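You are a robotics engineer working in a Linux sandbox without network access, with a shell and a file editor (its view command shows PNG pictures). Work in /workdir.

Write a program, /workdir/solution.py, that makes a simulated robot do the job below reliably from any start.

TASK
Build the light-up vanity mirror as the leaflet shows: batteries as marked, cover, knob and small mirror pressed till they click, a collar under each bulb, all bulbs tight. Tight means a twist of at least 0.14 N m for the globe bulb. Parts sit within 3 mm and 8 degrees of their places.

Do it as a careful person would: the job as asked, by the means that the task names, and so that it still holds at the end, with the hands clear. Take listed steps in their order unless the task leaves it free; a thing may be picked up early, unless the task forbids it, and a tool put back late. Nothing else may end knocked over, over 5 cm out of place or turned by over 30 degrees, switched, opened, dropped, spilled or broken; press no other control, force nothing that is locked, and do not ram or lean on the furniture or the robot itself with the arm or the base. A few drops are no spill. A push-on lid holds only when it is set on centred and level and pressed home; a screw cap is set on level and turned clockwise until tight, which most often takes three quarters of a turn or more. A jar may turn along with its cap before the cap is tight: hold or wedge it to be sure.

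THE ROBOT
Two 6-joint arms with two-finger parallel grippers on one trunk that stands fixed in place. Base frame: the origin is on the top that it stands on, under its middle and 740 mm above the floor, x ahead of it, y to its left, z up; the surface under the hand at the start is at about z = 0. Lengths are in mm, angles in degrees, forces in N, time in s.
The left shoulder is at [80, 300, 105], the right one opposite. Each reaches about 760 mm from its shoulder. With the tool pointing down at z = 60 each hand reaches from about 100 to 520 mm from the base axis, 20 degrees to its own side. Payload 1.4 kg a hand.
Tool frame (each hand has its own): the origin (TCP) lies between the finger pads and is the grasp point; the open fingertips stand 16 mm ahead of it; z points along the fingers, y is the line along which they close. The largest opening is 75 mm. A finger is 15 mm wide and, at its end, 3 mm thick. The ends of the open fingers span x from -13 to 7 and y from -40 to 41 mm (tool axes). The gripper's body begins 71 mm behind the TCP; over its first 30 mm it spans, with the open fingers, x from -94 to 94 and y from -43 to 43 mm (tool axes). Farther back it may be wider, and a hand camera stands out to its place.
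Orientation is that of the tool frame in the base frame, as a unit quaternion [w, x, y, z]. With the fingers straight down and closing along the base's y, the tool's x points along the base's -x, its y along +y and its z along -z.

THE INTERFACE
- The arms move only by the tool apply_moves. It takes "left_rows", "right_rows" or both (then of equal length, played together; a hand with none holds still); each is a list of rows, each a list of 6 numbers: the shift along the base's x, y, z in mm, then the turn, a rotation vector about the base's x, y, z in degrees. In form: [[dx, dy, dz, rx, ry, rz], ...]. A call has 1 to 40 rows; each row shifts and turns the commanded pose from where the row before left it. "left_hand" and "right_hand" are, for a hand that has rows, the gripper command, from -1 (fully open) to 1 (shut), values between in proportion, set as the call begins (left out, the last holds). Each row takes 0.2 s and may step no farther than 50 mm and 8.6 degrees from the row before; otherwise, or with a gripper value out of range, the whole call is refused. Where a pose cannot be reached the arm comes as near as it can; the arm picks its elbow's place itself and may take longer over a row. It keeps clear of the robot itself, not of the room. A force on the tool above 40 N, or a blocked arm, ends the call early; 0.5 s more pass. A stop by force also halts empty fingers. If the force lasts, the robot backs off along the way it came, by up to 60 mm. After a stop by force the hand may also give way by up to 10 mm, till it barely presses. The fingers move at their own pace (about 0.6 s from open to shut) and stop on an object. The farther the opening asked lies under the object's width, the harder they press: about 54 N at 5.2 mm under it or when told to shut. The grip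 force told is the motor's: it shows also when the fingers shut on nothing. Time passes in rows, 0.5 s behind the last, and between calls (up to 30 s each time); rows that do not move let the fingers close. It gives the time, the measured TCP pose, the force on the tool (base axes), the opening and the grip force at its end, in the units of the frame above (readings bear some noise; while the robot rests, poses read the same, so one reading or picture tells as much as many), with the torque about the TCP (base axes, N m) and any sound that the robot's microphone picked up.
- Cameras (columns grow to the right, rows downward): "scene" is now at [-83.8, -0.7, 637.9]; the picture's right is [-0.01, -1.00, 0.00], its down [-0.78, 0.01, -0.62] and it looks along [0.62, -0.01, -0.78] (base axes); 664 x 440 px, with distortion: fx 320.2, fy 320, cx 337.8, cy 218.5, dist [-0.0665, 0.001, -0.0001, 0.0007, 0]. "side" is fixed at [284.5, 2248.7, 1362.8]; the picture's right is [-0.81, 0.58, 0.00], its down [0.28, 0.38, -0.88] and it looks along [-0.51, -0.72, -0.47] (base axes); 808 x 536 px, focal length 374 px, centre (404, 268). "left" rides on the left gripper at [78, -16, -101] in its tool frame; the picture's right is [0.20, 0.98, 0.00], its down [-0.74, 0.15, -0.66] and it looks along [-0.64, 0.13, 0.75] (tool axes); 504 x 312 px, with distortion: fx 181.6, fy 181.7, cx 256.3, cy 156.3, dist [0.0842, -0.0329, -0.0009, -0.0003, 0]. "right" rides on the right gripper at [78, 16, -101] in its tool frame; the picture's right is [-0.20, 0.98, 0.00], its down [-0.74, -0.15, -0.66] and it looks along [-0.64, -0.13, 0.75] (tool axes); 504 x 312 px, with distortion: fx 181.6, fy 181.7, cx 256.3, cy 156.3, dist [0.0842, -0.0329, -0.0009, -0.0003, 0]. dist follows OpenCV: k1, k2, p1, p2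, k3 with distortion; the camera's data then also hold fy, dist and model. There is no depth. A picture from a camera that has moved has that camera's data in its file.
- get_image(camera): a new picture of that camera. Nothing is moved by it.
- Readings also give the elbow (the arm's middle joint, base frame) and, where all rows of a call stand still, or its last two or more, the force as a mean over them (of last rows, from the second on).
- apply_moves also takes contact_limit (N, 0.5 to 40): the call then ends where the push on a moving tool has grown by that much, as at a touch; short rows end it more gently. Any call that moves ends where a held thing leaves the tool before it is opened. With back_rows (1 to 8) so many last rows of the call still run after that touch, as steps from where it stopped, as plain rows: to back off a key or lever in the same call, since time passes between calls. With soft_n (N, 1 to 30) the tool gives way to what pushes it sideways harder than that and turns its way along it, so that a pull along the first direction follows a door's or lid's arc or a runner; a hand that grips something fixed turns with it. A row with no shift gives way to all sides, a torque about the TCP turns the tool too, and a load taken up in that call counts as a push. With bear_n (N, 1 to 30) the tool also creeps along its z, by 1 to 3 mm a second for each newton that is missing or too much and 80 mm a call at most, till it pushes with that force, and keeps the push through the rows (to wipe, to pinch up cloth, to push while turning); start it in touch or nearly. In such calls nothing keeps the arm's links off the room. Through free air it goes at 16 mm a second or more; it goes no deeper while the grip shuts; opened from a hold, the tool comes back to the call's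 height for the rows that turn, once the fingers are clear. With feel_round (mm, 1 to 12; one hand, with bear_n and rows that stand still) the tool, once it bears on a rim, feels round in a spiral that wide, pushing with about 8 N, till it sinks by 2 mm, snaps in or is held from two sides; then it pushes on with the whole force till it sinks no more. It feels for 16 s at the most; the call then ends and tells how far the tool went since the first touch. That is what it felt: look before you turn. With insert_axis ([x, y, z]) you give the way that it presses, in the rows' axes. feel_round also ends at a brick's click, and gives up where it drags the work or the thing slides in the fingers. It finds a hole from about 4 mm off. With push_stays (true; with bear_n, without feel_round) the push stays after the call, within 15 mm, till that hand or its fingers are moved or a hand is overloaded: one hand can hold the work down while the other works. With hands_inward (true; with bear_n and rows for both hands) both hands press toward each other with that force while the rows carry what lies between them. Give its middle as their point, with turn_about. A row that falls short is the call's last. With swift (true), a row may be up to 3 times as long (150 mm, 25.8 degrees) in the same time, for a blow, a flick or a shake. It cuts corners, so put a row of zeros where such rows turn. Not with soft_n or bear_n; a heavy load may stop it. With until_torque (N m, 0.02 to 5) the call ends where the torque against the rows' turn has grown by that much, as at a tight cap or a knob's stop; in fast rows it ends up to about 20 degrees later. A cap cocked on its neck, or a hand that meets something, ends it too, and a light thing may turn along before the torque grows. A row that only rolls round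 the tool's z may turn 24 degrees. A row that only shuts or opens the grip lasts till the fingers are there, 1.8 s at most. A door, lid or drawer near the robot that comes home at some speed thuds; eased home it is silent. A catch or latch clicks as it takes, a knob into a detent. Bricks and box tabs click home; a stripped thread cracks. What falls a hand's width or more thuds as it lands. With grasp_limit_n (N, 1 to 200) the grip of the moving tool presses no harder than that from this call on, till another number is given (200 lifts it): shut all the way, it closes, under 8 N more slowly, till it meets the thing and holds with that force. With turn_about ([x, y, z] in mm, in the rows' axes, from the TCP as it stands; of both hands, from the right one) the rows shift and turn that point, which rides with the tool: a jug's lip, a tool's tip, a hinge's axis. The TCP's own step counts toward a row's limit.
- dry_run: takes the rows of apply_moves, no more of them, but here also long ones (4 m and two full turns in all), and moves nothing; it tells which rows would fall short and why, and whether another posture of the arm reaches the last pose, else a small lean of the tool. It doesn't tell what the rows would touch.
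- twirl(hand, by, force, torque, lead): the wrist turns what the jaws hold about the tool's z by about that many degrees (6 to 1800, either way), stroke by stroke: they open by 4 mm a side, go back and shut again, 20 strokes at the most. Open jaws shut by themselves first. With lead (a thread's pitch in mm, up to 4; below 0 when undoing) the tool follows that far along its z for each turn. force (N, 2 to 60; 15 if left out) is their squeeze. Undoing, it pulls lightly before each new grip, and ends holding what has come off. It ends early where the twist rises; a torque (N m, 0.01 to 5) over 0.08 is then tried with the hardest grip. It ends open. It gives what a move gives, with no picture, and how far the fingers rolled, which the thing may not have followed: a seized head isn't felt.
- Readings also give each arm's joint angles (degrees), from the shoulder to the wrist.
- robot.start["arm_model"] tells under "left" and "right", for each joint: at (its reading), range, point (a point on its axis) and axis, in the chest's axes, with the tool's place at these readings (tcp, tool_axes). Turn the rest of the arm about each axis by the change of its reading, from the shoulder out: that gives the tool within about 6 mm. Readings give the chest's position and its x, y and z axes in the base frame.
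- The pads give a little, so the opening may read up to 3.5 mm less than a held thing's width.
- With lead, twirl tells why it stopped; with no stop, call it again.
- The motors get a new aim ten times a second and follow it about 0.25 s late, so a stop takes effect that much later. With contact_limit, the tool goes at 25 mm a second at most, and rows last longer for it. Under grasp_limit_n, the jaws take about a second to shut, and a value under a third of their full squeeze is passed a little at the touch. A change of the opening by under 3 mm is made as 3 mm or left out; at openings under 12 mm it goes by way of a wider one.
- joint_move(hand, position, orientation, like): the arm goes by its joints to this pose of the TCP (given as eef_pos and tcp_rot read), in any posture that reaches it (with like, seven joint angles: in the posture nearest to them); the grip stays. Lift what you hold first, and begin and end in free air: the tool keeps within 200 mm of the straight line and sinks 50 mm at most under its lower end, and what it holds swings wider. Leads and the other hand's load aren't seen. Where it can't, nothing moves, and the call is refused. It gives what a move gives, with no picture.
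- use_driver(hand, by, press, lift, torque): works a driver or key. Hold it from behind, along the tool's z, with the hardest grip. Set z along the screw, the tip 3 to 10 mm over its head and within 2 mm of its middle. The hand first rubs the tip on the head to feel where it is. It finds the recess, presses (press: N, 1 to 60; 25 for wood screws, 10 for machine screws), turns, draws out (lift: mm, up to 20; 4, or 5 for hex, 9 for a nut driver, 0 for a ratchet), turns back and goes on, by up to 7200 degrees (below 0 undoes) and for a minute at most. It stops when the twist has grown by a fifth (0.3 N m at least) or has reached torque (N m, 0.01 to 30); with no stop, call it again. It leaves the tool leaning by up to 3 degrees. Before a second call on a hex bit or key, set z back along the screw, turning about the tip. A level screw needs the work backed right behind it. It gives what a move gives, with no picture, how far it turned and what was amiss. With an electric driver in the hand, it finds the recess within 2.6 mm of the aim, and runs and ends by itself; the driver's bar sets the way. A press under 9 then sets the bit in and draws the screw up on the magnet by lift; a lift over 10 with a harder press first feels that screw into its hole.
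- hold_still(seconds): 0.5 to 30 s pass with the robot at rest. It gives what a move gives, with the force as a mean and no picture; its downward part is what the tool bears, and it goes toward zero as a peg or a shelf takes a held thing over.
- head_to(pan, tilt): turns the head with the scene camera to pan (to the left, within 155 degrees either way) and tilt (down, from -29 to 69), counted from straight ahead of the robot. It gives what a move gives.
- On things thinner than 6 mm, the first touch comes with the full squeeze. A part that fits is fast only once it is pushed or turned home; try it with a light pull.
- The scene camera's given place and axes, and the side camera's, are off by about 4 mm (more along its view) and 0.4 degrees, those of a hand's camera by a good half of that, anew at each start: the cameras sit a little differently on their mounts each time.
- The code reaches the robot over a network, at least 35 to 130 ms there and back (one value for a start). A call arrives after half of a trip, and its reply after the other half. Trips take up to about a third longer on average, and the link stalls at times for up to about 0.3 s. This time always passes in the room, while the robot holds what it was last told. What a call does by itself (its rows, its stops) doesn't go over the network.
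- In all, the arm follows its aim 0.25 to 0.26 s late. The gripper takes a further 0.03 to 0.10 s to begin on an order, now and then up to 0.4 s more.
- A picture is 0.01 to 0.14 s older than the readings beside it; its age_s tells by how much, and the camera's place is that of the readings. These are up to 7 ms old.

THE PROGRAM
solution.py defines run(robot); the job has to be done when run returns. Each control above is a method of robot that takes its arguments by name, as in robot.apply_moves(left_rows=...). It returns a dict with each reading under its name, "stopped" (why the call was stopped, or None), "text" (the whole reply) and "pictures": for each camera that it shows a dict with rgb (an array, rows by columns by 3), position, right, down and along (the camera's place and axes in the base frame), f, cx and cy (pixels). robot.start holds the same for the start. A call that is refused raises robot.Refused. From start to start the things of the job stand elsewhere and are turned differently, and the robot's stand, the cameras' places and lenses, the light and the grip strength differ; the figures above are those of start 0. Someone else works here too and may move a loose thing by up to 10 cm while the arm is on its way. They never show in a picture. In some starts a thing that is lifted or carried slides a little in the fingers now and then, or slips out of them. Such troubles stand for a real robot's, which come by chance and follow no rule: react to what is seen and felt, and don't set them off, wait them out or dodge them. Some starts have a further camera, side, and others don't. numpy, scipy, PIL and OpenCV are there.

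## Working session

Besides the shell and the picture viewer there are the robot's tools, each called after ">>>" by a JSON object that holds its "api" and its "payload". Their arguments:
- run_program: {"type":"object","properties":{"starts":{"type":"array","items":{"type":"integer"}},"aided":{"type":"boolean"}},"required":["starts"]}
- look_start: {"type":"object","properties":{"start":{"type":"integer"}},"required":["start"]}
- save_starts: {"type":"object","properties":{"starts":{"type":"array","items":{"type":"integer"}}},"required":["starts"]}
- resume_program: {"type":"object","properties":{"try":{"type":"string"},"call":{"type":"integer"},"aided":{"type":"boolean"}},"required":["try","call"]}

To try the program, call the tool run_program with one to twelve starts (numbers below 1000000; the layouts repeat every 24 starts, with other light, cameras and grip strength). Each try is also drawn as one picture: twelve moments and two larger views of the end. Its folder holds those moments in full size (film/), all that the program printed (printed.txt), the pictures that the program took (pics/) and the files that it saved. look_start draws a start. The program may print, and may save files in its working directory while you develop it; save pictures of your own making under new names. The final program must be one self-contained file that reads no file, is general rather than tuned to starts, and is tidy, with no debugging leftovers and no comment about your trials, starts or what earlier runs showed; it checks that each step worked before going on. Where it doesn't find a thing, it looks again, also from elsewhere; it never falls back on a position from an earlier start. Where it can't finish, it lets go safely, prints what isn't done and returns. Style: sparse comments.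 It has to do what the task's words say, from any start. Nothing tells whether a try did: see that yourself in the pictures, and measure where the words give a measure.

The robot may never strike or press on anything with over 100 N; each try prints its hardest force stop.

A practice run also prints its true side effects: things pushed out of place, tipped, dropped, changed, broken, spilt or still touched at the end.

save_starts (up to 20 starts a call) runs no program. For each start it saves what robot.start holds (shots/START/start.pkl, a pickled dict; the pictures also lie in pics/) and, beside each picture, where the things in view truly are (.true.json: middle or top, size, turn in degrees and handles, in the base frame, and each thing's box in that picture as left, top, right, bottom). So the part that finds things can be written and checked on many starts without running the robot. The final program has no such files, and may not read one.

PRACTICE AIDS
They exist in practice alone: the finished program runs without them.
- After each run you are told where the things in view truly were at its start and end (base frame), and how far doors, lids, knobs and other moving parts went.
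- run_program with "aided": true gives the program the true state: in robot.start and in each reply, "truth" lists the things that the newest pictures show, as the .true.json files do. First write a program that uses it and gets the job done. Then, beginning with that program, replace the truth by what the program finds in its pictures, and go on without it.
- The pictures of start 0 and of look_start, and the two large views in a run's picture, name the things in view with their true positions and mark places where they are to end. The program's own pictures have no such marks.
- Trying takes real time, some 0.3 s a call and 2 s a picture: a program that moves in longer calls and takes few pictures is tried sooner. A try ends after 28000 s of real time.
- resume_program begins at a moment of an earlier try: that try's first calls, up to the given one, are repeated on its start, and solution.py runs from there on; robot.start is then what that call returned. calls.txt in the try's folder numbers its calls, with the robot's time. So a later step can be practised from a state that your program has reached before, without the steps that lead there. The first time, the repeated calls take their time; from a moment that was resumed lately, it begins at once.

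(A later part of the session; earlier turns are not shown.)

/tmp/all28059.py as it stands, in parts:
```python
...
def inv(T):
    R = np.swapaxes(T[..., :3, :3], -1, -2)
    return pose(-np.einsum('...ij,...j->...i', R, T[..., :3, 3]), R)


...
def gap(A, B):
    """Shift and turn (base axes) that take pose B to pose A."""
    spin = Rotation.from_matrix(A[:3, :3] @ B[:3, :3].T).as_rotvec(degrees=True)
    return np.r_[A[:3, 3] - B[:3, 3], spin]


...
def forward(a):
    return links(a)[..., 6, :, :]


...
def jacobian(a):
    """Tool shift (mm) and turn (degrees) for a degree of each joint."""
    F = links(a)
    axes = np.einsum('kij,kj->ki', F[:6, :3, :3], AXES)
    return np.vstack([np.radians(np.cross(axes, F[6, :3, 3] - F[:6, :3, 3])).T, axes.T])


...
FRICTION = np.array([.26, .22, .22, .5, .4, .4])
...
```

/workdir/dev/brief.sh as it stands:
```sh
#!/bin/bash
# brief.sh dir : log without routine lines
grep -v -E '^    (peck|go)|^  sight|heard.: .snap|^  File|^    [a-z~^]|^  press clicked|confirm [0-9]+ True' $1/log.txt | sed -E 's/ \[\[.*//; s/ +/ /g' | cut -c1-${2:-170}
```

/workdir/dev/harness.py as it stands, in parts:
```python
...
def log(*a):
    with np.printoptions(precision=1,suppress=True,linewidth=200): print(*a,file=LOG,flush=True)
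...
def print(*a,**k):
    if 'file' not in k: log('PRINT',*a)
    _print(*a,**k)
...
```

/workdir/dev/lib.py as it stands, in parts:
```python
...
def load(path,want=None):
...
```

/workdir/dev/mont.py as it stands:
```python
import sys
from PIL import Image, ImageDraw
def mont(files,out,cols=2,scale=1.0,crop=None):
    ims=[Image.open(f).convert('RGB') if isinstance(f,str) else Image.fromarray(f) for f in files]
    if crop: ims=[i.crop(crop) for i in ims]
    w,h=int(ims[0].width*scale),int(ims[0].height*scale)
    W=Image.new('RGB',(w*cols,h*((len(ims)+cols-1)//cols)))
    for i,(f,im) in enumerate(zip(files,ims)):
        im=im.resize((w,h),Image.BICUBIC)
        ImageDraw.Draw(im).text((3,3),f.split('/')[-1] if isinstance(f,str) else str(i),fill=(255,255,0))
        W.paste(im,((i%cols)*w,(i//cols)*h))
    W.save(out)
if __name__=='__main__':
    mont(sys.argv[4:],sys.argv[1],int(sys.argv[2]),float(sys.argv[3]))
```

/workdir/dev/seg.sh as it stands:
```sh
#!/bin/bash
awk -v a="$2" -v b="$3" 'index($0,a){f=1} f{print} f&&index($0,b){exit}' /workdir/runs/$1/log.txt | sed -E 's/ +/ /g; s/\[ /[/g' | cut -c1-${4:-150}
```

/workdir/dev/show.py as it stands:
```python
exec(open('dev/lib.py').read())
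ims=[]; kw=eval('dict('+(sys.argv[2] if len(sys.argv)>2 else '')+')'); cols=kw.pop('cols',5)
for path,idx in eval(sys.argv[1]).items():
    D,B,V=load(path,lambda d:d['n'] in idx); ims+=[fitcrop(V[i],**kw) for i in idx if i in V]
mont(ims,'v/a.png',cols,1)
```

View /workdir/v/a.png

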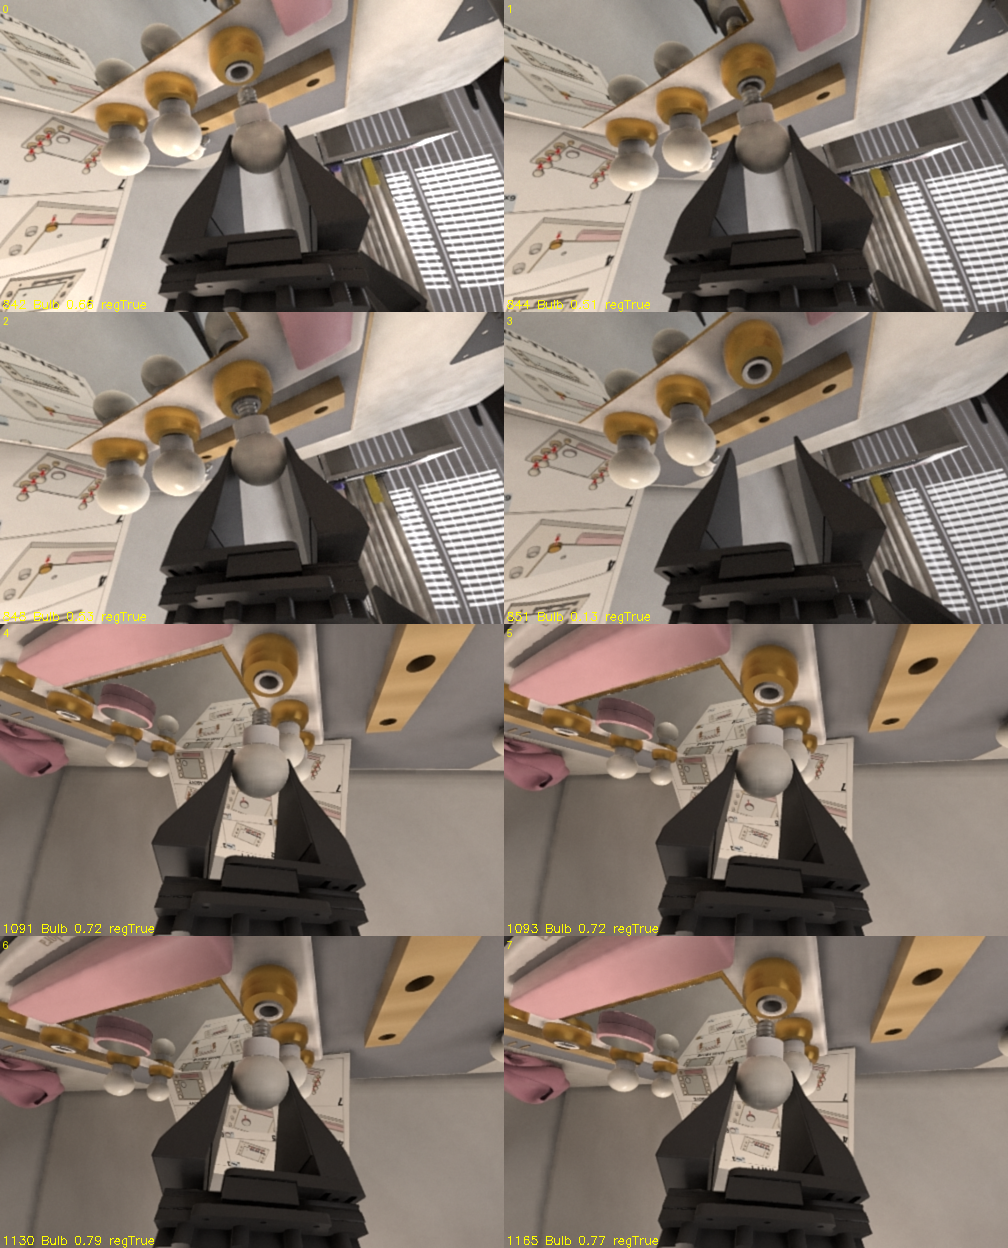

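```bash
cd /workdir && grep -h "== seat" runs/029_start32/log.txt runs/029_start3/log.txt runs/029_start17/log.txt | grep '\[\[' | sed -E 's/ +/ /g' | cut -c1-260; cat src/a_geom.py | sed -n 75,140p; python - <<'E'
import pickle,numpy as np
np.set_printoptions(precision=2,suppress=True,linewidth=200)
H=pickle.load(open('/workdir/runs/029_start32/hover.pkl','rb'))
last=-99
for h in H:
    name,n,step,c0,r0,a0,goal,drag,c1,r1,a1=h
    if step==3 and n>last+25:
        last=n; print(n,name[0],'a',goal.round(0),'err',a1-goal,'lead',c1-r1,'sag',drag[1:4,1])
E
```

```text
== seat 0 battery call 58 clock 143.5 frame [283.9 223.6 -0.1] [[30, 29, 19, 54, 39, 26], [6, 5, -10, 10, -2, 12]] [[15, 24, 27, 61, 39, 35], [11, -3, -8, -13, -4, 20]]
== seat 6 collar call 311 clock 559.3 frame [284.9 222. -0.3] [[27, 37, 30, 61, 36, 34], [38, -35, -31, 70, 32, -25]] [[18, 32, 24, 64, 39, 32], [7, 11, -12, -14, -4, 6]]
== seat 12 bulb call 739 clock 1192.6 frame [284.7 220.9 -0.5] [[29, 46, 31, 59, 35, 39], [68, 24, -137, 90, 28, -11]] [[18, 34, 25, 62, 39, 34], [9, 7, -31, -5, -3, 10]]
== seat 0 battery call 62 clock 149.4 frame [360.5 75.4 0.7] [[27, 23, 23, 43, 49, 42], [-4, -6, 4, -9, -4, 15]] [[25, 23, 19, 42, 58, 45], [12, 3, -7, -26, 3, 7]]
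== seat 6 collar call 241 clock 441.6 frame [359.6 74.7 0.8] [[31, 26, 25, 49, 46, 44], [0, 2, -5, -6, -11, 17]] [[26, 29, 30, 52, 59, 45], [2, 0, 3, -30, 4, 3]]
== seat 12 bulb call 466 clock 829.8 frame [359.8 75.4 0.8] [[28, 22, 21, 50, 46, 42], [1, -3, 24, -20, 0, 18]] [[27, 35, 27, 49, 60, 47], [-8, -15, 49, -70, 1, -23]]
== seat 0 battery call 54 clock 134.2 frame [281.9 317.1 -0.8] [[17, 27, 31, 48, 43, 42], [-14, 15, -12, -19, -2, -13]] [[36, 35, 20, 65, 50, 26], [-3, -10, -4, -3, -1, -8]]
== seat 6 collar call 518 clock 857.5 frame [282.5 316.2 -0.8] [[25, 32, 27, 59, 45, 36], [13, 9, -29, 10, -4, 10]] [[31, 45, 13, 63, 40, 24], [-27, -21, 31, -26, -18, -12]]
== seat 12 bulb call 684 clock 1134.0 frame [281.5 315.8 -1. ] [[29, 27, 31, 55, 49, 40], [-3, 13, -72, 21, -11, -1]] [[29, 45, 13, 72, 37, 23], [-42, 7, 32, -22, -10, -20]]
    z = unit(np.asarray(axis, float))
    y = unit(np.cross(z, X if abs(z[2]) > .9 else Z))
    return pose(p, np.c_[np.cross(y, z), y, z])


# -------------------------------------------------------------- kinematics

CHAIN = [((0, 0, 0), Z), ((20, 0, 105), Y), ((0, 0, 264), Y), ((245, 0, 60), Y),
         ((74, 0, 0), Z), ((0, 0, 0), X)]
AXES = np.array([axis for _, axis in CHAIN])
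FLANGE = pose((166.3, 0, -44), [[0, 0, 1], [0, 1, 0], [-1, 0, 0]])
LOW = np.array([-145, -88, -70, -88, -88, -118.])
HIGH = np.array([145, 118, 85, 88, 88, 118.])
MASSES = [(1, 1.47, (0, 0, 132)), (2, .98, (122, 0, 30)), (3, .47, (37, 0, 0)),
          (4, .4, (40, 0, 0)), (5, .75, (71, 0, -4))]


def links(a):
    """Frames of the six joints and of the tool, in the arm's own base."""
    a = np.asarray(a, float)
    T, frames = np.eye(4), []
    for i, (offset, axis) in enumerate(CHAIN):
        T = T @ pose(offset) @ turn(axis, a[..., i])
        frames.append(T)
    return np.stack(frames + [T @ FLANGE], -3)


def forward(a):
    return links(a)[..., 6, :, :]


def inverse(T):
    """Joint angles for tool poses; NaN where the arm is too short."""
    T = T @ inv(FLANGE)
    w = T[..., :3, 3]
    a1 = heading(w)
    M = (turn(Z, -a1) @ T)[..., :3, :3]
    pitch = np.arctan2(-M[..., 2, 0], M[..., 0, 0]) % (2 * np.pi)
    pitch = np.where(pitch > 1.25 * np.pi, pitch - 2 * np.pi, pitch)
    a5 = np.arcsin(np.clip(M[..., 1, 0], -1, 1))
    a6 = np.arctan2(-M[..., 1, 2], M[..., 1, 1])
    r = np.hypot(w[..., 0], w[..., 1]) - 20 - 74 * np.cos(pitch)
    h = w[..., 2] - 105 + 74 * np.sin(pitch)
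    upper, fore = 264, np.hypot(245, 60)
    c = (r * r + h * h - upper ** 2 - fore ** 2) / (2 * upper * fore)
    bend = np.arccos(np.where(abs(c) <= 1, c, np.nan))
    a2 = np.arctan2(r, h) - np.arctan2(fore * np.sin(bend), upper + fore * np.cos(bend))
    a3 = bend - np.arctan2(245, 60)
    return np.stack([a1, *np.degrees([a2, a3, pitch - a2 - a3, a5, a6])], -1)


def jacobian(a):
    """Tool shift (mm) and turn (degrees) for a degree of each joint."""
    F = links(a)
    axes = np.einsum('kij,kj->ki', F[:6, :3, :3], AXES)
    return np.vstack([np.radians(np.cross(axes, F[6, :3, 3] - F[:6, :3, 3])).T, axes.T])


def weight_torque(a):
    F = links(a)
    axes = np.einsum('kij,kj->ki', F[:6, :3, :3], AXES)
    torque = np.zeros(6)
    for link, mass, centre in MASSES:
        lever = apply(F[link], [centre]) - F[:link + 1, :3, 3]
        torque[:link + 1] += mass * 9.81e-3 * (np.cross(lever, -Z) * axes[:link + 1]).sum(1)
    return torque
73 l a [-42. -28.  48.  60. -10.  48.] err [ 0.21  0.33 -0.18  0.08 -0.13  0.4 ] lead [-0.45 -0.74  0.63 -0.56  0.47  0.02] sag [-0.03 -0.04  0.08]
130 l a [-36. -28.  49.  68.  -1.  56.] err [-0.22  1.41 -0.09 -0.1   0.02  0.2 ] lead [ 0.7  -1.85  0.71 -0.08 -0.23 -0.  ] sag [-0.05  0.1   0.4 ]
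156 l a [-37. -26.  50.  67.   0.  54.] err [ 0.23  1.83 -0.    0.43 -0.34  0.5 ] lead [-0.23 -2.25 -0.27 -0.56  0.88 -0.73] sag [-0.05  0.1   0.4 ]
190 l a [ -18.  -22.   47.   82.   32. -108.] err [-0.38 -0.03  0.44 -0.59 -0.1   0.09] lead [ 0.87 -0.59 -0.04  0.56  0.75 -0.44] sag [-0.15 -0.06  0.66]
227 l a [-35. -28.  49.  69.  -1.  55.] err [ 0.4   1.49 -0.13 -0.44  0.02  0.75] lead [-0.23 -2.19  0.46  0.34 -0.05 -1.15] sag [-0.35 -0.19  0.61]
253 r a [ 70.  37. -22.  66.  -3.  25.] err [ 0.23  0.12  0.11  0.05 -0.11  0.23] lead [-0.29  0.86 -0.75 -0.    0.17 -0.45] sag [ 0.11 -0.13 -0.12]
284 r a [  73.   50.  -40.   77.   -8. -107.] err [ 0.16 -0.02  0.82 -0.51  0.02  0.17] lead [-0.23 -0.79 -0.37 -0.31 -0.25  0.25] sag [ 0.11 -0.13 -0.15]
326 l a [ 4. 12. 15. 64. -1. 94.] err [-0.46  0.89 -1.07  0.65  0.85  0.01] lead [ 1.04 -2.17  1.17 -0.76 -0.78  0.19] sag [-0.51 -0.45  0.5 ]
352 l a [ 3. 12. 15. 64. -1. 94.] err [ 0.02  0.86 -0.9   0.59  0.76  0.32] lead [ 0.19 -2.15  1.01 -0.7  -0.7  -0.11] sag [-0.51 -0.45  0.5 ]
385 l a [-28.  25.  -3.  68.   0. -87.] err [ 0.47 -0.07  0.07 -1.31 -0.07  0.49] lead [-0.42 -1.04 -0.31  1.1   0.72 -1.21] sag [-0.19 -0.78  0.58]
411 l a [-28.  25.  -4.  68.   0. -87.] err [-0.04 -0.34  0.56 -1.06  0.32  0.08] lead [ 0.01  1.05 -1.86  2.22  0.45 -0.84] sag [-0.19 -0.78  0.58]
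437 l a [-27.  25.  -3.  68.   0. -87.] err [ 0.11 -0.13 -0.04 -0.87  0.3   0.07] lead [ 0.04 -0.99 -1.15  2.05 -0.23 -0.51] sag [-0.19 -0.78  0.58]
463 l a [-28.  24.  -2.  68.  -0. -87.] err [ 0.11 -0.07  0.33 -0.89  0.25  0.14] lead [ 0.11 -1.04 -0.56  2.06 -0.06 -0.66] sag [-0.19 -0.78  0.58]
490 l a [-28.  24.  -2.  67.   0. -87.] err [ 0.18 -0.06  0.18 -0.99  0.03  0.02] lead [ 0.01 -0.67 -1.49  2.15  0.32 -0.54] sag [-0.19 -0.78  0.58]
533 l a [-27.  25.  -3.  68.   0. -87.] err [ 0.02  0.47 -0.16 -0.72  0.08  0.  ] lead [ 0.06 -1.16 -0.63  1.08 -0.28 -0.02] sag [ 0.16 -1.33  1.07]
580 l a [ 4.  1. 25. 64. -0. 64.] err [-0.3   1.37 -1.65  1.04 -0.16 -0.1 ] lead [ 0.53 -1.9   0.79 -0.66  0.74  0.01] sag [ 0.11 -1.36  0.98]
606 l a [ 3.  1. 25. 64. -0. 64.] err [-0.    0.95 -1.13  0.63 -0.16 -0.24] lead [ 0.1  -1.5   0.28 -0.27  0.74 -0.48] sag [ 0.11 -1.36  0.98]
634 l a [-38.  12.  13.  63.  10. -82.] err [ 0.08  0.44 -0.18 -0.79  0.04  0.19] lead [ 0.27 -1.19 -0.44  1.25  0.1  -0.62] sag [ 0.03 -1.21  1.05]
663 l a [-38.  12.  13.  63.  10. -82.] err [-0.02  0.54 -0.52 -0.47 -0.06 -0.11] lead [ 0.42 -1.28 -0.11  0.96  0.27 -0.21] sag [ 0.03 -1.21  1.05]
689 l a [  8. -13.  39.  64.   0.  54.] err [-0.29  0.95 -1.    0.45 -0.08 -0.29] lead [ 1.13 -1.38  0.16 -0.03  0.71  0.5 ] sag [ 0.17 -1.36  1.  ]
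715 r a [ 63.  35. -19.  64.  -3.  18.] err [-0.01 -0.08  0.94 -0.08 -0.03  0.06] lead [ 0.3  -0.72 -0.6   0.62  0.38  0.4 ] sag [ 0.07 -0.22 -0.09]
756 l a [ 10.  11.   7.  71. -15.  85.] err [-0.26  1.5  -1.69  0.9   0.38 -0.18] lead [ 1.15 -1.98  1.03 -0.94 -0.5   0.4 ] sag [ 0.25 -1.23  0.54]
831 l a [-37.  19.  -1.  62.  20. -65.] err [ 0.39  0.22  0.12 -1.01 -0.22  0.2 ] lead [ 0.43 -0.78 -0.66  1.1   0.2  -0.82] sag [ 0.32 -1.14  0.79]
933 l a [ 30.  -9.  31.  64. -38.  91.] err [-0.17  0.81 -1.31  1.25  0.25 -0.14] lead [ 0.99 -1.23  0.61 -1.13 -0.72 -0.36] sag [ 0.26 -1.29  0.82]
1003 l a [-52.  13.   6.  76.  34. -98.] err [-0.01 -0.02  0.06 -1.22  0.05  0.23] lead [ 0.9  -0.37 -1.16  1.23 -0.06  0.13] sag [ 0.48 -1.67  0.88]
1093 l a [ 38. -39.  49.  58. -34.  66.] err [ 0.82 -0.31 -1.34  2.34 -0.63  0.96] lead [-0.6   0.19  0.23 -2.06  1.13 -1.52] sag [ 0.45 -1.67  0.98]
1119 l a [ 39. -38.  49.  59. -34.  67.] err [ 0.27  0.63 -0.9   1.87  0.29  1.23] lead [ 0.6   0.59 -0.2  -1.62 -0.18 -0.53] sag [ 0.45 -1.67  0.98]
1145 l a [ 40. -39.  49.  58. -36.  68.] err [ 0.13  0.67 -1.01  1.74 -0.15  0.29] lead [ 0.12  0.56 -0.09 -1.5   0.68 -0.89] sag [ 0.45 -1.67  0.98]
1172 l a [ 39. -39.  50.  58. -35.  67.] err [ 0.5  -0.04 -1.32  2.14 -0.59  0.96] lead [-0.32 -0.06  0.21 -1.87  0.72 -1.52] sag [ 0.45 -1.67  0.98]
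1198 l a [ 40. -39.  49.  58. -35.  67.] err [ 0.32  0.73 -1.    1.67 -0.03  0.99] lead [ 0.57  0.51 -0.1  -1.43  0.01 -0.28] sag [ 0.45 -1.67  0.98]
1224 l a [ 40. -39.  50.  58. -36.  67.] err [-0.19  0.69 -0.97  1.57  0.44  0.27] lead [ 0.49  0.44 -0.13 -1.33  0.12 -0.35] sag [ 0.45 -1.67  0.98]
1275 l a [ 42. -40.  50.  59. -39.  68.] err [-0.09 -0.34 -1.58  2.37  0.18  1.45] lead [ 0.74  0.25  0.52 -2.13 -0.64 -0.48] sag [ 0.43 -1.63  0.92]
1301 l a [ 43. -39.  49.  59. -39.  70.] err [ 0.35  0.09 -0.85  1.89 -0.24  1.26] lead [ 0.42  0.85 -0.19 -1.69  0.   -0.31] sag [ 0.43 -1.63  0.92]
1327 l a [ 41. -38.  48.  60. -36.  67.] err [-0.12 -0.1  -0.68  2.33  0.44  1.19] lead [ 0.62  1.01 -0.36 -2.11 -0.28 -0.54] sag [ 0.43 -1.63  0.92]
```

```bash
cd /workdir && dev/brief.sh runs/029_start32 150 | grep -v -E '^ (spot|weigh|shut)|^MB' | sed -n '1,/seat 3/p'; cat > dev/h1.py <<'E'
exec(open('dev/lib.py').read())
for r in sys.argv[1:]:
  H=pickle.load(open(f'runs/{r}/hover.pkl','rb'))
  for hand in ('left','right'):
    h=[x for x in H if x[0]==hand and x[2]==3]
    for lo,hi in ((0,100),(100,300),(300,700),(700,1500)):
        g=[x for x in h if lo<=x[1]<hi]
        if len(g)<8: continue
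        G=np.array([gap(forward(x[9]),forward(x[8])) for x in g])  # read - command
        L=np.array([x[8]-x[9] for x in g]); A=np.vstack([np.linalg.inv(jacobian(x[9])) for x in g])
        w=np.tile(1/FRICTION,len(g)); d=np.linalg.lstsq(A*w[:,None],L.ravel()*w,rcond=None)[0]
        print(r,hand,lo,len(g),'cart',d,'rms raw %.2f cart %.2f joint %.2f'%(np.sqrt(np.mean((L/FRICTION)**2)),np.sqrt(np.mean(((L.ravel()-A@d)*w)**2)),np.sqrt(np.mean(((L-L.mean(0))/FRICTION)**2))))
E
python dev/h1.py 029_start32 029_start3 029_start17
```

```text
SCAN 726 call 58 kno88(-41,-468,8) bul84(-10,240,57) col82(137,268,16) bat78(-103,-505,6) bul72(-10,-241,57) sma72(192,-258,16) bul70(63,-287,29) col7
== seat 0 battery call 58 clock 143.5 frame [283.9 223.6 -0.1]
PLAN battery left cost 23 spread 34 tilts 14 10 [ 31.4 -377.5 15.6 -125.8 0.5] -> [-100. -28. 37.] 0s call 58
== seat 1 battery call 85 clock 194.2 frame [284. 223.8 -0.1]
RELAY battery right cost 25 spread 34 tilts 2 0 [-107.5 -414.5 15.6 101.5 1.7] -> [ -18.6 -399.7 15. ] 11s call 85
 call 93 apply_moves {'stopped in row 1 (right hand)': 'the held thing left the tool; the commanded pose is now the measured one'}
PRINT trying again: the right arm was stopped: stopped in row 1 (right hand): the held thing left the tool; the commanded pose is now the measured one
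RELAY battery right cost 40 spread 70 tilts 1 0 [-101.4 -505.5 7.4 -175. 1.1] -> [-180.2 -120.8 7. ] 6s call 99
PLAN battery left cost 22 spread 34 tilts 0 0 [-179.7 -120.6 7. -89.7 0. ] -> [-100. 32. 37.] 0s call 115
== seat 2 battery call 176 clock 358.4 frame [284.9 222.7 -0.4]
PLAN battery left cost 35 spread 34 tilts 24 22 [-105.4 -415. 15.5 102.8 1.6] -> [-100. 92. 37.] 0s call 176
 press NO CLICK 6 [-100.4 93.1 36.1 -90.6 20. ]
== seat 3 cover call 213 clock 411.9 frame [284.2 222.8 -0.6]
029_start32 left 100 34 cart [ 0.26 -0.01  1.82 -0.89 -1.63  0.81] rms raw 4.41 cart 1.88 joint 1.96
029_start32 left 300 212 cart [-3.06  0.48  6.21  0.65 -0.28 -0.46] rms raw 3.52 cart 2.59 joint 2.69
029_start32 left 700 190 cart [ 3.86  4.95  0.84  0.4  -0.68  0.9 ] rms raw 2.39 cart 1.61 joint 1.66
029_start32 right 100 13 cart [ 1.83  1.76  1.86  0.58 -0.05 -0.66] rms raw 2.43 cart 2.01 joint 2.23
029_start32 right 700 19 cart [ 0.7   2.36  1.45  0.28 -0.03 -0.07] rms raw 2.57 cart 1.95 joint 1.95
029_start3 left 300 10 cart [ 1.11 -0.19 -3.49 -0.02 -0.44 -0.58] rms raw 2.63 cart 1.93 joint 2.01
029_start3 right 0 8 cart [ 1.96  2.28  2.64  0.95 -0.24  0.06] rms raw 2.16 cart 1.97 joint 1.97
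029_start3 right 100 11 cart [-0.36 -0.84 -0.28  0.29 -0.02  0.01] rms raw 2.44 cart 1.85 joint 1.79
029_start3 right 300 13 cart [ 0.65  0.42 -0.92  0.71 -0.43 -0.01] rms raw 3.11 cart 1.82 joint 1.93
029_start17 left 100 37 cart [-0.58  1.24 -3.06  0.24 -0.15 -0.16] rms raw 2.46 cart 1.79 joint 1.85
029_start17 left 300 99 cart [-0.43  1.71 -1.02  0.21  0.14 -0.04] rms raw 2.10 cart 1.97 joint 1.98
029_start17 left 700 131 cart [ 3.51  1.65  0.8  -0.51 -0.18 -0.1 ] rms raw 3.12 cart 1.34 joint 1.67
029_start17 right 700 8 cart [ 0.1  -2.16 11.82  1.54 -0.79 -0.31] rms raw 6.90 cart 1.37 joint 1.36
```

```bash
cd /workdir && python - <<'E'
import glob,re
for f in sorted(glob.glob('runs/02[89]_*/log.txt')):
    L=open(f).read().split('\n'); inb=False
    for i,l in enumerate(L):
        if l.startswith('== seat'): inb='bulb' in l
        if l.startswith('PLAN'): plan=l.split()[7:10]; n0=i
        if inb and l.startswith('  confirm'):
            j=i
            while not L[j].startswith('  sight'): j-=1
            if j<n0 or i-j>3: continue
            np_=sum('peck' in x for x in L[n0:i])
            print(f[5:16],' '.join(plan[1:]),np_,re.sub(' +',' ',L[j][8:]).replace('[ ','[')[:75],'=>',re.sub(' +',' ',l[14:]).split('[')[0],l.split('true')[-1])
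E
grep -h "== seat" runs/028_*/log.txt | grep '\[\[' | sed -E 's/.*frame \[[^]]*\]//; s/ +/ /g' | cut -c1-200 | head -20
```

```text
028_start1/ 34 40 1 442 [97.9 136.7 73.7] lean 3.4 true [97, 138, 73] y105 t0 | 40/74 0.64 => True 0.69   [97, 138, 73] y105 t0
028_start1/ 34 40 1 442 [97.9 136.7 73.7] lean 3.4 true [97, 138, 73] y105 t0 | 40/74 0.64 => True 0.79   [96, 138, 65] y105 t0
028_start1/ 33 40 1 527 [97.7 -135.9 75.6] lean 0.4 true [97, -137, 75] y-102 t4 | 17/60 0.47 => True 0.61   [97, -138, 73] y-102 t0
028_start21 25 25 1 461 [96.8 137.1 74.9] lean 5.3 true [97, 137, 75] y-105 t4 | 40/70 0.66 => True 0.71   [97, 138, 73] y-105 t0
028_start8/ 15 15 1 583 [97.4 137.6 73.2] lean 2.7 true [98, 138, 73] y-105 t0 | 56/76 0.55 => True 0.75   [98, 138, 73] y-105 t0
028_start9/ 33 40 11 466 [98.5 137.2 74. ] lean 5.1 true [97, 138, 73] y107 t0 | 52/77 0.57 => True 0.63   [97, 138, 73] y107 t0
029_start17 33 40 1 720 [98.3 138.1 73.9] lean 3.5 true [97, 138, 73] y147 t0 | 24/66 0.60 => True 0.58   [97, 138, 73] y147 t0
029_start17 33 40 2 834 [96.9 -138.5 73.7] lean 0.5 true [97, -137, 73] y148 t0 | 18/58 0.48 => True 0.34   [97, -137, 73] y148 t0
029_start17 33 40 1 932 [25.3 139.8 74.4] lean 3.2 true [26, 138, 73] y-57 t0 | 13/33 0.55 => True 0.69   [26, 138, 73] y-57 t0
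029_start17 23 50 1 1007 [28.2 -134.9 73. ] lean 5.3 true [26, -138, 73] y-145 t0 | 25/76 0.52 =>  True 0.61   [26, -138, 73] y-145 t0
029_start17 33 40 1 1093 [-44.5 138.1 73.2] lean 4.0 true [-45, 138, 73] y152 t0 | 6/66 0.59 =>  True 0.72   [-45, 138, 73] y152 t0
029_start17 35 40 1 1370 [-41.8 -136.5 73.1] lean 6.3 true [-45, -139, 73] y-153 t0 | 15/56 0.6 =>  True 0.62   [-45, -139, 73] y-153 t0
029_start3/ 25 25 1 485 [96.9 138.1 73.9] lean 3.2 true [97, 138, 73] y-134 t0 | 52/73 0.72 => True 0.69   [97, 138, 73] y-134 t0
029_start3/ 25 25 1 556 [97. -138.1 73.7] lean 1.4 true [97, -138, 73] y-45 t0 | 34/64 0.54 => True 0.49   [97, -138, 73] y-45 t0
029_start3/ 25 25 1 556 [97. -138.1 73.7] lean 1.4 true [97, -138, 73] y-45 t0 | 34/64 0.54 => True 0.68   [97, -138, 73] y-45 t0
029_start3/ 33 40 1 679 [27.2 137.1 73.8] lean 4.1 true [26, 138, 73] y121 t0 | 39/58 0.55 => True 0.68   [26, 138, 73] y121 t0
029_start3/ 25 55 1 763 [27.1 -136.1 75.1] lean 5.4 true [25, -139, 75] y-71 t5 | 25/76 0.60 => True 0.42   [26, -138, 73] y-71 t0
029_start3/ 28 45 1 848 [-43.2 143.5 75.7] lean 1.5 true [-44, 141, 76] y-106 t9 | 29/42 0.53 => False 0.21   [26, 138, 65] y121 t0
029_start3/ 38 35 1 915 [-43.9 138.6 74. ] lean 2.0 true [-45, 138, 73] y141 t0 | 23/62 0.71 => True 0.68   [-45, 138, 73] y141 t0
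029_start32 15 15 1 765 [97. 137.6 73.6] lean 0.9 true [97, 138, 73] y-105 t0 | 49/72 0.62 => True 0.78   [97, 138, 73] y-105 t0
029_start32 25 25 1 836 [97.7 -137.2 73.2] lean 1.5 true [97, -138, 73] y-106 t0 | 52/80 0.56 => True 0.58   [97, -138, 73] y-106 t0
029_start32 33 40 1 937 [27. 138.3 74.2] lean 4.1 true [27, 138, 73] y102 t0 | 32/56 0.61 => True 0.69   [27, 138, 73] y102 t0
029_start32 45 35 1 1010 [26.4 -137.3 73.4] lean 1.0 true [27, -138, 73] y-160 t0 | 39/71 0.65 =>  True 0.62   [27, -138, 73] y-160 t0
029_start32 35 40 9 1342 [-59.9 123.2 77.8] lean 2.4 true [-60, 123, 78] y61 t4 | 9/42 0.68 =>  True 0.36   [-71, 116, 59] y65 t35
029_start32 35 40 9 1342 [-59.9 123.2 77.8] lean 2.4 true [-60, 123, 78] y61 t4 | 9/42 0.68 =>  False 0.30   [-58, 95, 50] y47 t74
029_start33 33 40 1 540 [97.7 137.2 73.4] lean 1.7 true [97, 138, 73] y129 t0 | 28/70 0.52 => True 0.50   [97, 138, 73] y129 t0
029_start33 3 45 1 611 [97.6 -137. 73.9] lean 1.3 true [97, -137, 73] y-165 t0 | 17/47 0.70 => True 0.71   [97, -137, 73] y-165 t0
029_start33 33 40 1 702 [26.7 137.8 73.5] lean 4.0 true [26, 139, 73] y105 t0 | 32/55 0.53 => True 0.57   [26, 139, 73] y105 t0
029_start33 23 50 1 793 [27.4 -137.9 73.8] lean 0.5 true [26, -137, 73] y-107 t0 | 27/66 0.55 => True 0.63   [26, -137, 73] y-107 t0
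 [[34, 31, 33, 63, 61, 24], [0, -8, -12, 6, -9, -2]] [[29, 31, 2, 50, 42, 30], [13, -10, -14, 14, 0, 5]]
 [[27, 28, 28, 65, 59, 26], [0, -12, 5, -8, -5, -8]] [[30, 36, 15, 43, 40, 39], [17, 12, -19, -13, 11, 24]]
 [[27, 26, 27, 68, 59, 33], [-3, -3, 0, -15, -3, 1]] [[30, 40, 23, 46, 41, 39], [24, 21, -29, -10, 8, 20]]
 [[34, 26, 25, 62, 50, 50], [-11, -17, 6, -4, 3, -7]] [[30, 26, 12, 56, 54, 34], [12, -29, 19, 2, -3, -2]]
 [[21, 23, 18, 38, 52, 34], [1, 13, -6, -3, -8, 0]] [[15, 31, 40, 54, 43, 34], [-15, -8, -29, 13, -10, -6]]
 [[35, 22, 19, 58, 62, 24], [-9, 13, -22, 28, 3, 11]] [[33, 32, 26, 45, 51, 57], [13, 2, -9, 3, 2, 0]]
 [[32, 28, 29, 63, 60, 30], [-5, 13, -31, 28, -1, 18]] [[34, 33, 17, 36, 54, 53], [3, -15, -11, -1, 0, 10]]
 [[21, 32, 29, 68, 65, 31], [0, 34, -48, 21, -12, 11]] [[23, 38, 21, 38, 56, 41], [14, 2, 18, -32, 0, 21]]
 [[27, 15, 30, 56, 44, 38], [-5, -12, 6, -5, 11, 4]] [[25, 25, 26, 49, 57, 47], [-4, -3, -16, 4, -1, -15]]
 [[24, 19, 18, 47, 49, 32], [0, -3, -1, -12, -7, -7]] [[25, 29, 6, 64, 40, 38], [-14, 0, 9, -7, 1, -18]]
 [[28, 21, 21, 37, 39, 37], [4, -13, 0, 3, -8, 15]] [[40, 25, 14, 48, 45, 47], [8, -15, -20, 20, 15, 13]]
 [[27, 26, 29, 52, 41, 35], [-1, -21, 12, -1, -4, 10]] [[39, 23, 29, 64, 51, 33], [6, 3, -33, 15, 6, 11]]
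 [[37, 44, 35, 54, 43, 37], [-7, -27, 2, 0, -3, 11]] [[27, 19, 26, 60, 57, 35], [45, 13, -21, 0, -5, 38]]
 [[16, 36, 35, 64, 45, 42], [-5, -15, -22, -2, 0, 16]] [[29, 31, 25, 70, 54, 49], [2, -11, -4, 1, -15, 0]]
 [[22, 32, 29, 65, 50, 52], [-2, -16, 3, 2, -9, 12]] [[33, 34, 23, 67, 57, 47], [-3, 4, -11, -4, -9, -7]]
 [[29, 31, 18, 45, 51, 52], [17, -44, 35, -18, -15, 43]] [[28, 39, 21, 65, 56, 52], [2, 6, -27, 5, -10, -8]]
```

```bash
cd /workdir && ls runs/029_start33 runs/028_start1 | tr '\n' ' '; echo; tail -5 runs/029_start33/log.txt | cut -c1-160;  tail -4 runs/028_start1/log.txt | cut -c1-160; ls -la --time-style=full-iso runs/029_start33/log.txt runs/029_start3/log.txt runs/029_start17/log.txt runs/029_start32/log.txt runs/029_start33/start.pkl runs/029_start3/start.pkl; dev/brief.sh runs/029_start33 150 | grep -E 'PRINT|screw|NO CLICK|call [0-9]+ a'; df -h /workdir | tail -1; du -sh runs
```

```text
runs/028_start1: 127.state 168.state 207.state 240.state 269.state 297.state 318.state 339.state 369.state 390.state 422.state 492.state 58.state 83.state log.txt pics printed.txt solution.py start.pkl  runs/029_start33: 114.state 154.state 205.state 258.state 320.state 342.state 370.state 393.state 417.state 474.state 496.state 592.state 60.state 669.state 754.state 846.state 89.state log.txt pics printed.txt solution.py start.pkl 
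  spot 881 0.66 [ 200.4 -321.5   19.8] t58 true [201, -318, 25] y-8 t74
PRINT trying again: the bulb lies otherwise
PLAN bulb left cost 40 spread 50 tilts 48 20 [ 189.6 -319.2   35.9 -177.3   57.5] -> [-45. 138.  78.] 14s call 885
  spot 888 0.55 [ 201.9 -322.2   24.5] t74 true [201, -318, 25] y-8 t74
  spot 890 0.52 [ 201.7 -320.3   25.8] t73 true [201, -318, 25] y-8 t74
  weigh 757 [ 2.3  0.3 -0.2 -0.5 -2.5  0.2] 0.77 38.8
  sight 759 [  97.6 -137.2  129.8] lean 3.9 true [97, -139, 131] y-170 t6 | 41/92 0.68
  sight 761 [  95.5 -139.6  130.3] lean 4.4 true [95, -140, 131] y-171 t4 | 40/80 0.72
    peck 4 [  97.  -138.    93.5] -> [  97.4 -140.   143.7   41.6    4.5] [-5.5, -0.2, 22.2]
-rw-r--r-- 1 agent agent   31641 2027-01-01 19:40:36.696786969 +0000 runs/029_start17/log.txt
-rw-r--r-- 1 agent agent   22285 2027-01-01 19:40:36.700887542 +0000 runs/029_start3/log.txt
-rw-r--r-- 1 agent agent 1827298 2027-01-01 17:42:52.181869508 +0000 runs/029_start3/start.pkl
-rw-r--r-- 1 agent agent   29555 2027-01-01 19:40:36.703487144 +0000 runs/029_start32/log.txt
-rw-r--r-- 1 agent agent   20657 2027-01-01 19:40:36.706437286 +0000 runs/029_start33/log.txt
-rw-r--r-- 1 agent agent 3126696 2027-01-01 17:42:53.038425517 +0000 runs/029_start33/start.pkl
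PRINT trying again: out of reach
PRINT trying again: the cover lies otherwise
PRINT trying again: the cover lies otherwise
PRINT trying again: no hold on the knob
PRINT trying again: the collar lies otherwise
PRINT trying again: no collar was in sight
PRINT trying again: the bulb lies otherwise
 screw True 1150 idle 0.08 7 10 10 8 7 6 28 41 42 true [97, 138, 66] y-79 t0
 screw True 1150 idle 0.04 7 4 6 2 1 10 6 23 44 40 true [97, -137, 66] y-64 t0
 screw True 1150 idle 0.02 13 6 7 4 8 9 25 49 47 true [25, 139, 66] y-103 t0
 screw True 1150 idle 0.01 9 4 5 -2 3 6 21 44 45 true [26, -138, 66] y46 t0
PRINT trying again: out of reach
PRINT trying again: no hold on the bulb
PRINT trying again: the bulb lies otherwise
/dev/vda        252G  2.8G   79G   4% /
1.3G	runs
```

```bash
cd /workdir && dev/seg.sh 029_start17 "seat 2 " "call 203" ; dev/seg.sh 029_start17 "call 243" "was stopped" | head -42
```

```text
== seat 2 battery call 137 clock 261.1 frame [282.2 317.2 -0.9]
RELAY battery right cost 35 spread 25 tilts 10 0 [-38.5 -454.9 8.1 -4.2 0.1] -> [-19.1 -398.7 15. ] 3s call 137
 spot 141 0.71 [-38. -456.6 7.2] t2 true [-34, -455, 7] y-3 t22
 spot 143 0.68 [-36.6 -456. 6.7] t2 true [-34, -455, 7] y-3 t22
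PRINT trying again: no hold on the battery
SCAN 94 call 161 col59(-63,-343,23) bat58(-37,-453,12) col54(-68,-480,12) kno41(33,-398,18)
RELAY battery right cost 44 spread 70 tilts 2 0 [-37.4 -453. 11.6 -3.4 1.9] -> [20. -318.5 15. ] 4s call 161
 spot 164 0.73 [-37.4 -454.5 3.6] t1 true [-34, -455, 7] y-3 t22
 spot 166 0.74 [-36.3 -452.1 3. ] t1 true [-34, -455, 7] y-3 t22
PRINT trying again: no hold on the battery
SCAN 94 call 184 col71(-70,-481,14) bat52(-39,-454,8) kno42(32,-395,21)
RELAY battery right cost 80 spread 25 tilts 28 20 [-38.8 -454.3 7.6 -13.2 0.1] -> [-80.1 -339. 15. ] 6s call 184
 spot 187 0.43 [-39.5 -457.2 6.7] t0 true [-34, -455, 7] y-3 t22
 spot 189 0.47 [-37.2 -456.8 5.2] t3 true [-34, -455, 7] y-3 t22
 shut 13.7 z 22.6 [0.7 -0.2 2.3]
 weigh 198 [-0.7 -0.6 4.5 0.5 -1.1 -0.9] 0.62 12.9
 weigh 200 [0.2 -0.6 3.6 0.2 5. 0.2] 0.68 12.9
PLAN battery left cost 24 spread 34 tilts 14 14 [-79.9 -338.9 15. 120.9 20. ] -> [-100. 92. 37.] 6s call 203
PLAN cover left cost 19 spread 50 tilts 0 0 [-10.6 394. 18.5 -0.1 0.4] -> [-100. 32. 40.] 0s call 243
 spot 246 0.61 [-11.7 393.8 18.1] t1 true [-10, 393, 18] y0 t0
 spot 248 0.72 [-18.2 393.8 18.1] t0 true [-10, 393, 18] y0 t0
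 shut 29.4 z 26.0 [-0.9 -0.5 -0.5]
 weigh 253 [0.9 0.4 -2.6 0.3 1.2 -0.4] 0.79 29.1
 sight 255 [-102.3 32.3 73.2] lean 0.5 true [-102, 26, 76] y-90 t1 | 47/83 0.78
 sight 257 [-99.3 32.2 60.3] lean 0.9 true [-99, 26, 63] y-90 t1 | 47/84 0.76
 peck 2 [-100. 32. 53.] -> [-100.7 31.2 49.6 -89.8 3.4] [-2.0, -0.7, 4.3]
 go [-101.3 30.5 44.7 -90.1 0.5] [-0.7, 0.5, 6.2]
 sight 261 [-101.1 31.1 44.4] lean 3.3 true [-100, 25, 47] y-90 t4 | 45/80 0.78
 peck 3 [-100. 32.5 53. ] -> [-102.1 31. 50.7 -89.6 2.9] [-1.2, 0.0, 6.7]
 go [-101.2 28.7 46.4 -90. 0.5] [-1.4, 0.0, 7.2]
 sight 267 [-101.6 28.9 45.9] lean 2.4 true [-101, 23, 48] y-90 t3 | 40/82 0.78
 peck 2 [-100. 32.5 53. ] -> [-100.6 29.5 47.9 -90.1 3.6] [-2.6, -0.3, 3.2]
 go [-99.6 28.2 44.3 -89.9 0.3] [0.3, 2.4, 8.6]
 sight 272 [-99.7 28.1 43.9] lean 2.6 true [-99, 23, 47] y-90 t4 | 47/77 0.74
 peck 2 [-100. 32.5 53. ] -> [-100.9 29.9 47.8 -89.6 3.5] [-0.3, -0.8, 2.4]
 go [-100.5 28. 44.4 -90. 0.2] [0.7, 2.7, 5.7]
 sight 277 [-100.5 28.1 44.4] lean 2.4 true [-100, 23, 47] y-90 t4 | 54/74 0.72
 peck 4 [-100. 32.5 53. ] -> [-101.4 30.4 49.1 -90. 2.6] [-0.1, -1.5, 3.1]
 go [-101.1 30.5 44.2 -89.9 0.3] [1.1, 1.9, 7.8]
 sight 284 [-100.9 30.2 44.2] lean 2.4 true [-100, 25, 47] y-90 t4 | 54/69 0.71
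 sight 287 [-99.1 30. 64.4] lean 0.8 true [-99, 25, 66] y-90 t2 | 67/79 0.71
 peck 4 [-100. 32.5 53. ] -> [-100.5 30.5 47.7 -90. 2.9] [-1.8, -0.5, 3.4]
 go [-100. 25.8 45.8 -89.7 1.1] [1.0, 3.0, 6.8]
 sight 293 [-100.7 25.9 44.8] lean 3.9 true [-101, 22, 47] y-90 t4 | 49/62 0.71
 peck 5 [-100. 32.5 53. ] -> [-99.9 30.6 48.1 -90.2 2.3] [-1.4, -0.3, 3.6]
 go [-100. 29.3 45.2 -90.1 0.3] [1.3, 2.5, 6.3]
 sight 301 [-99.7 29.3 44.9] lean 3.9 true [-100, 25, 47] y-90 t4 | 48/58 0.73
 peck 7 [-100. 32.5 53. ] -> [-100. 30.7 48.8 -89.9 2.4] [-1.6, -0.7, 3.5]
 go [-100.6 28.9 45.4 -89.8 0.4] [2.3, 3.1, 6.9]
 sight 311 [-100.4 28.6 44.8] lean 3.3 true [-100, 25, 47] y-90 t4 | 47/57 0.73
 peck 5 [-100. 32.5 53. ] -> [-101.4 28.6 49.1 -90. 3. ] [-1.2, -0.6, 3.6]
 go [-101. 26.6 45.4 -89.8 0.1] [0.8, 3.5, 6.3]
 sight 319 [-101.2 27.3 44.7] lean 2.5 true [-101, 24, 47] y-90 t4 | 47/57 0.73
 peck 3 [-100. 32.5 53. ] -> [-101.5 29.4 48.3 -89.9 2.7] [-1.4, 0.1, 3.6]
 go [-101.4 28.6 45. -89.9 0.2] [0.3, 3.1, 5.6]
 sight 325 [-101.4 28.5 44.4] lean 1.8 true [-101, 25, 47] y-90 t4 | 44/55 0.74
 press NO CLICK 6 [-101.4 28. 45.4 -89.1 1.6]
 sight 333 [-100.9 27.2 45.6] lean 2.2 true [-101, 24, 48] y-90 t3 | 46/57 0.74
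 sight 336 [-100. 30.3 76. ] lean 2.3 true [-100, 27, 76] y-90 t1 | 58/70 0.74
 sight 338 [-100.5 32.1 60. ] lean 0.4 true [-100, 29, 61] y-90 t1 | 51/60 0.74
```

```bash
cd /workdir && python dev/show.py "{'29/17':[246,248,257,261,143,166]}" "scale=1.25,full=True,cols=2"
```

```text
(no output)
```

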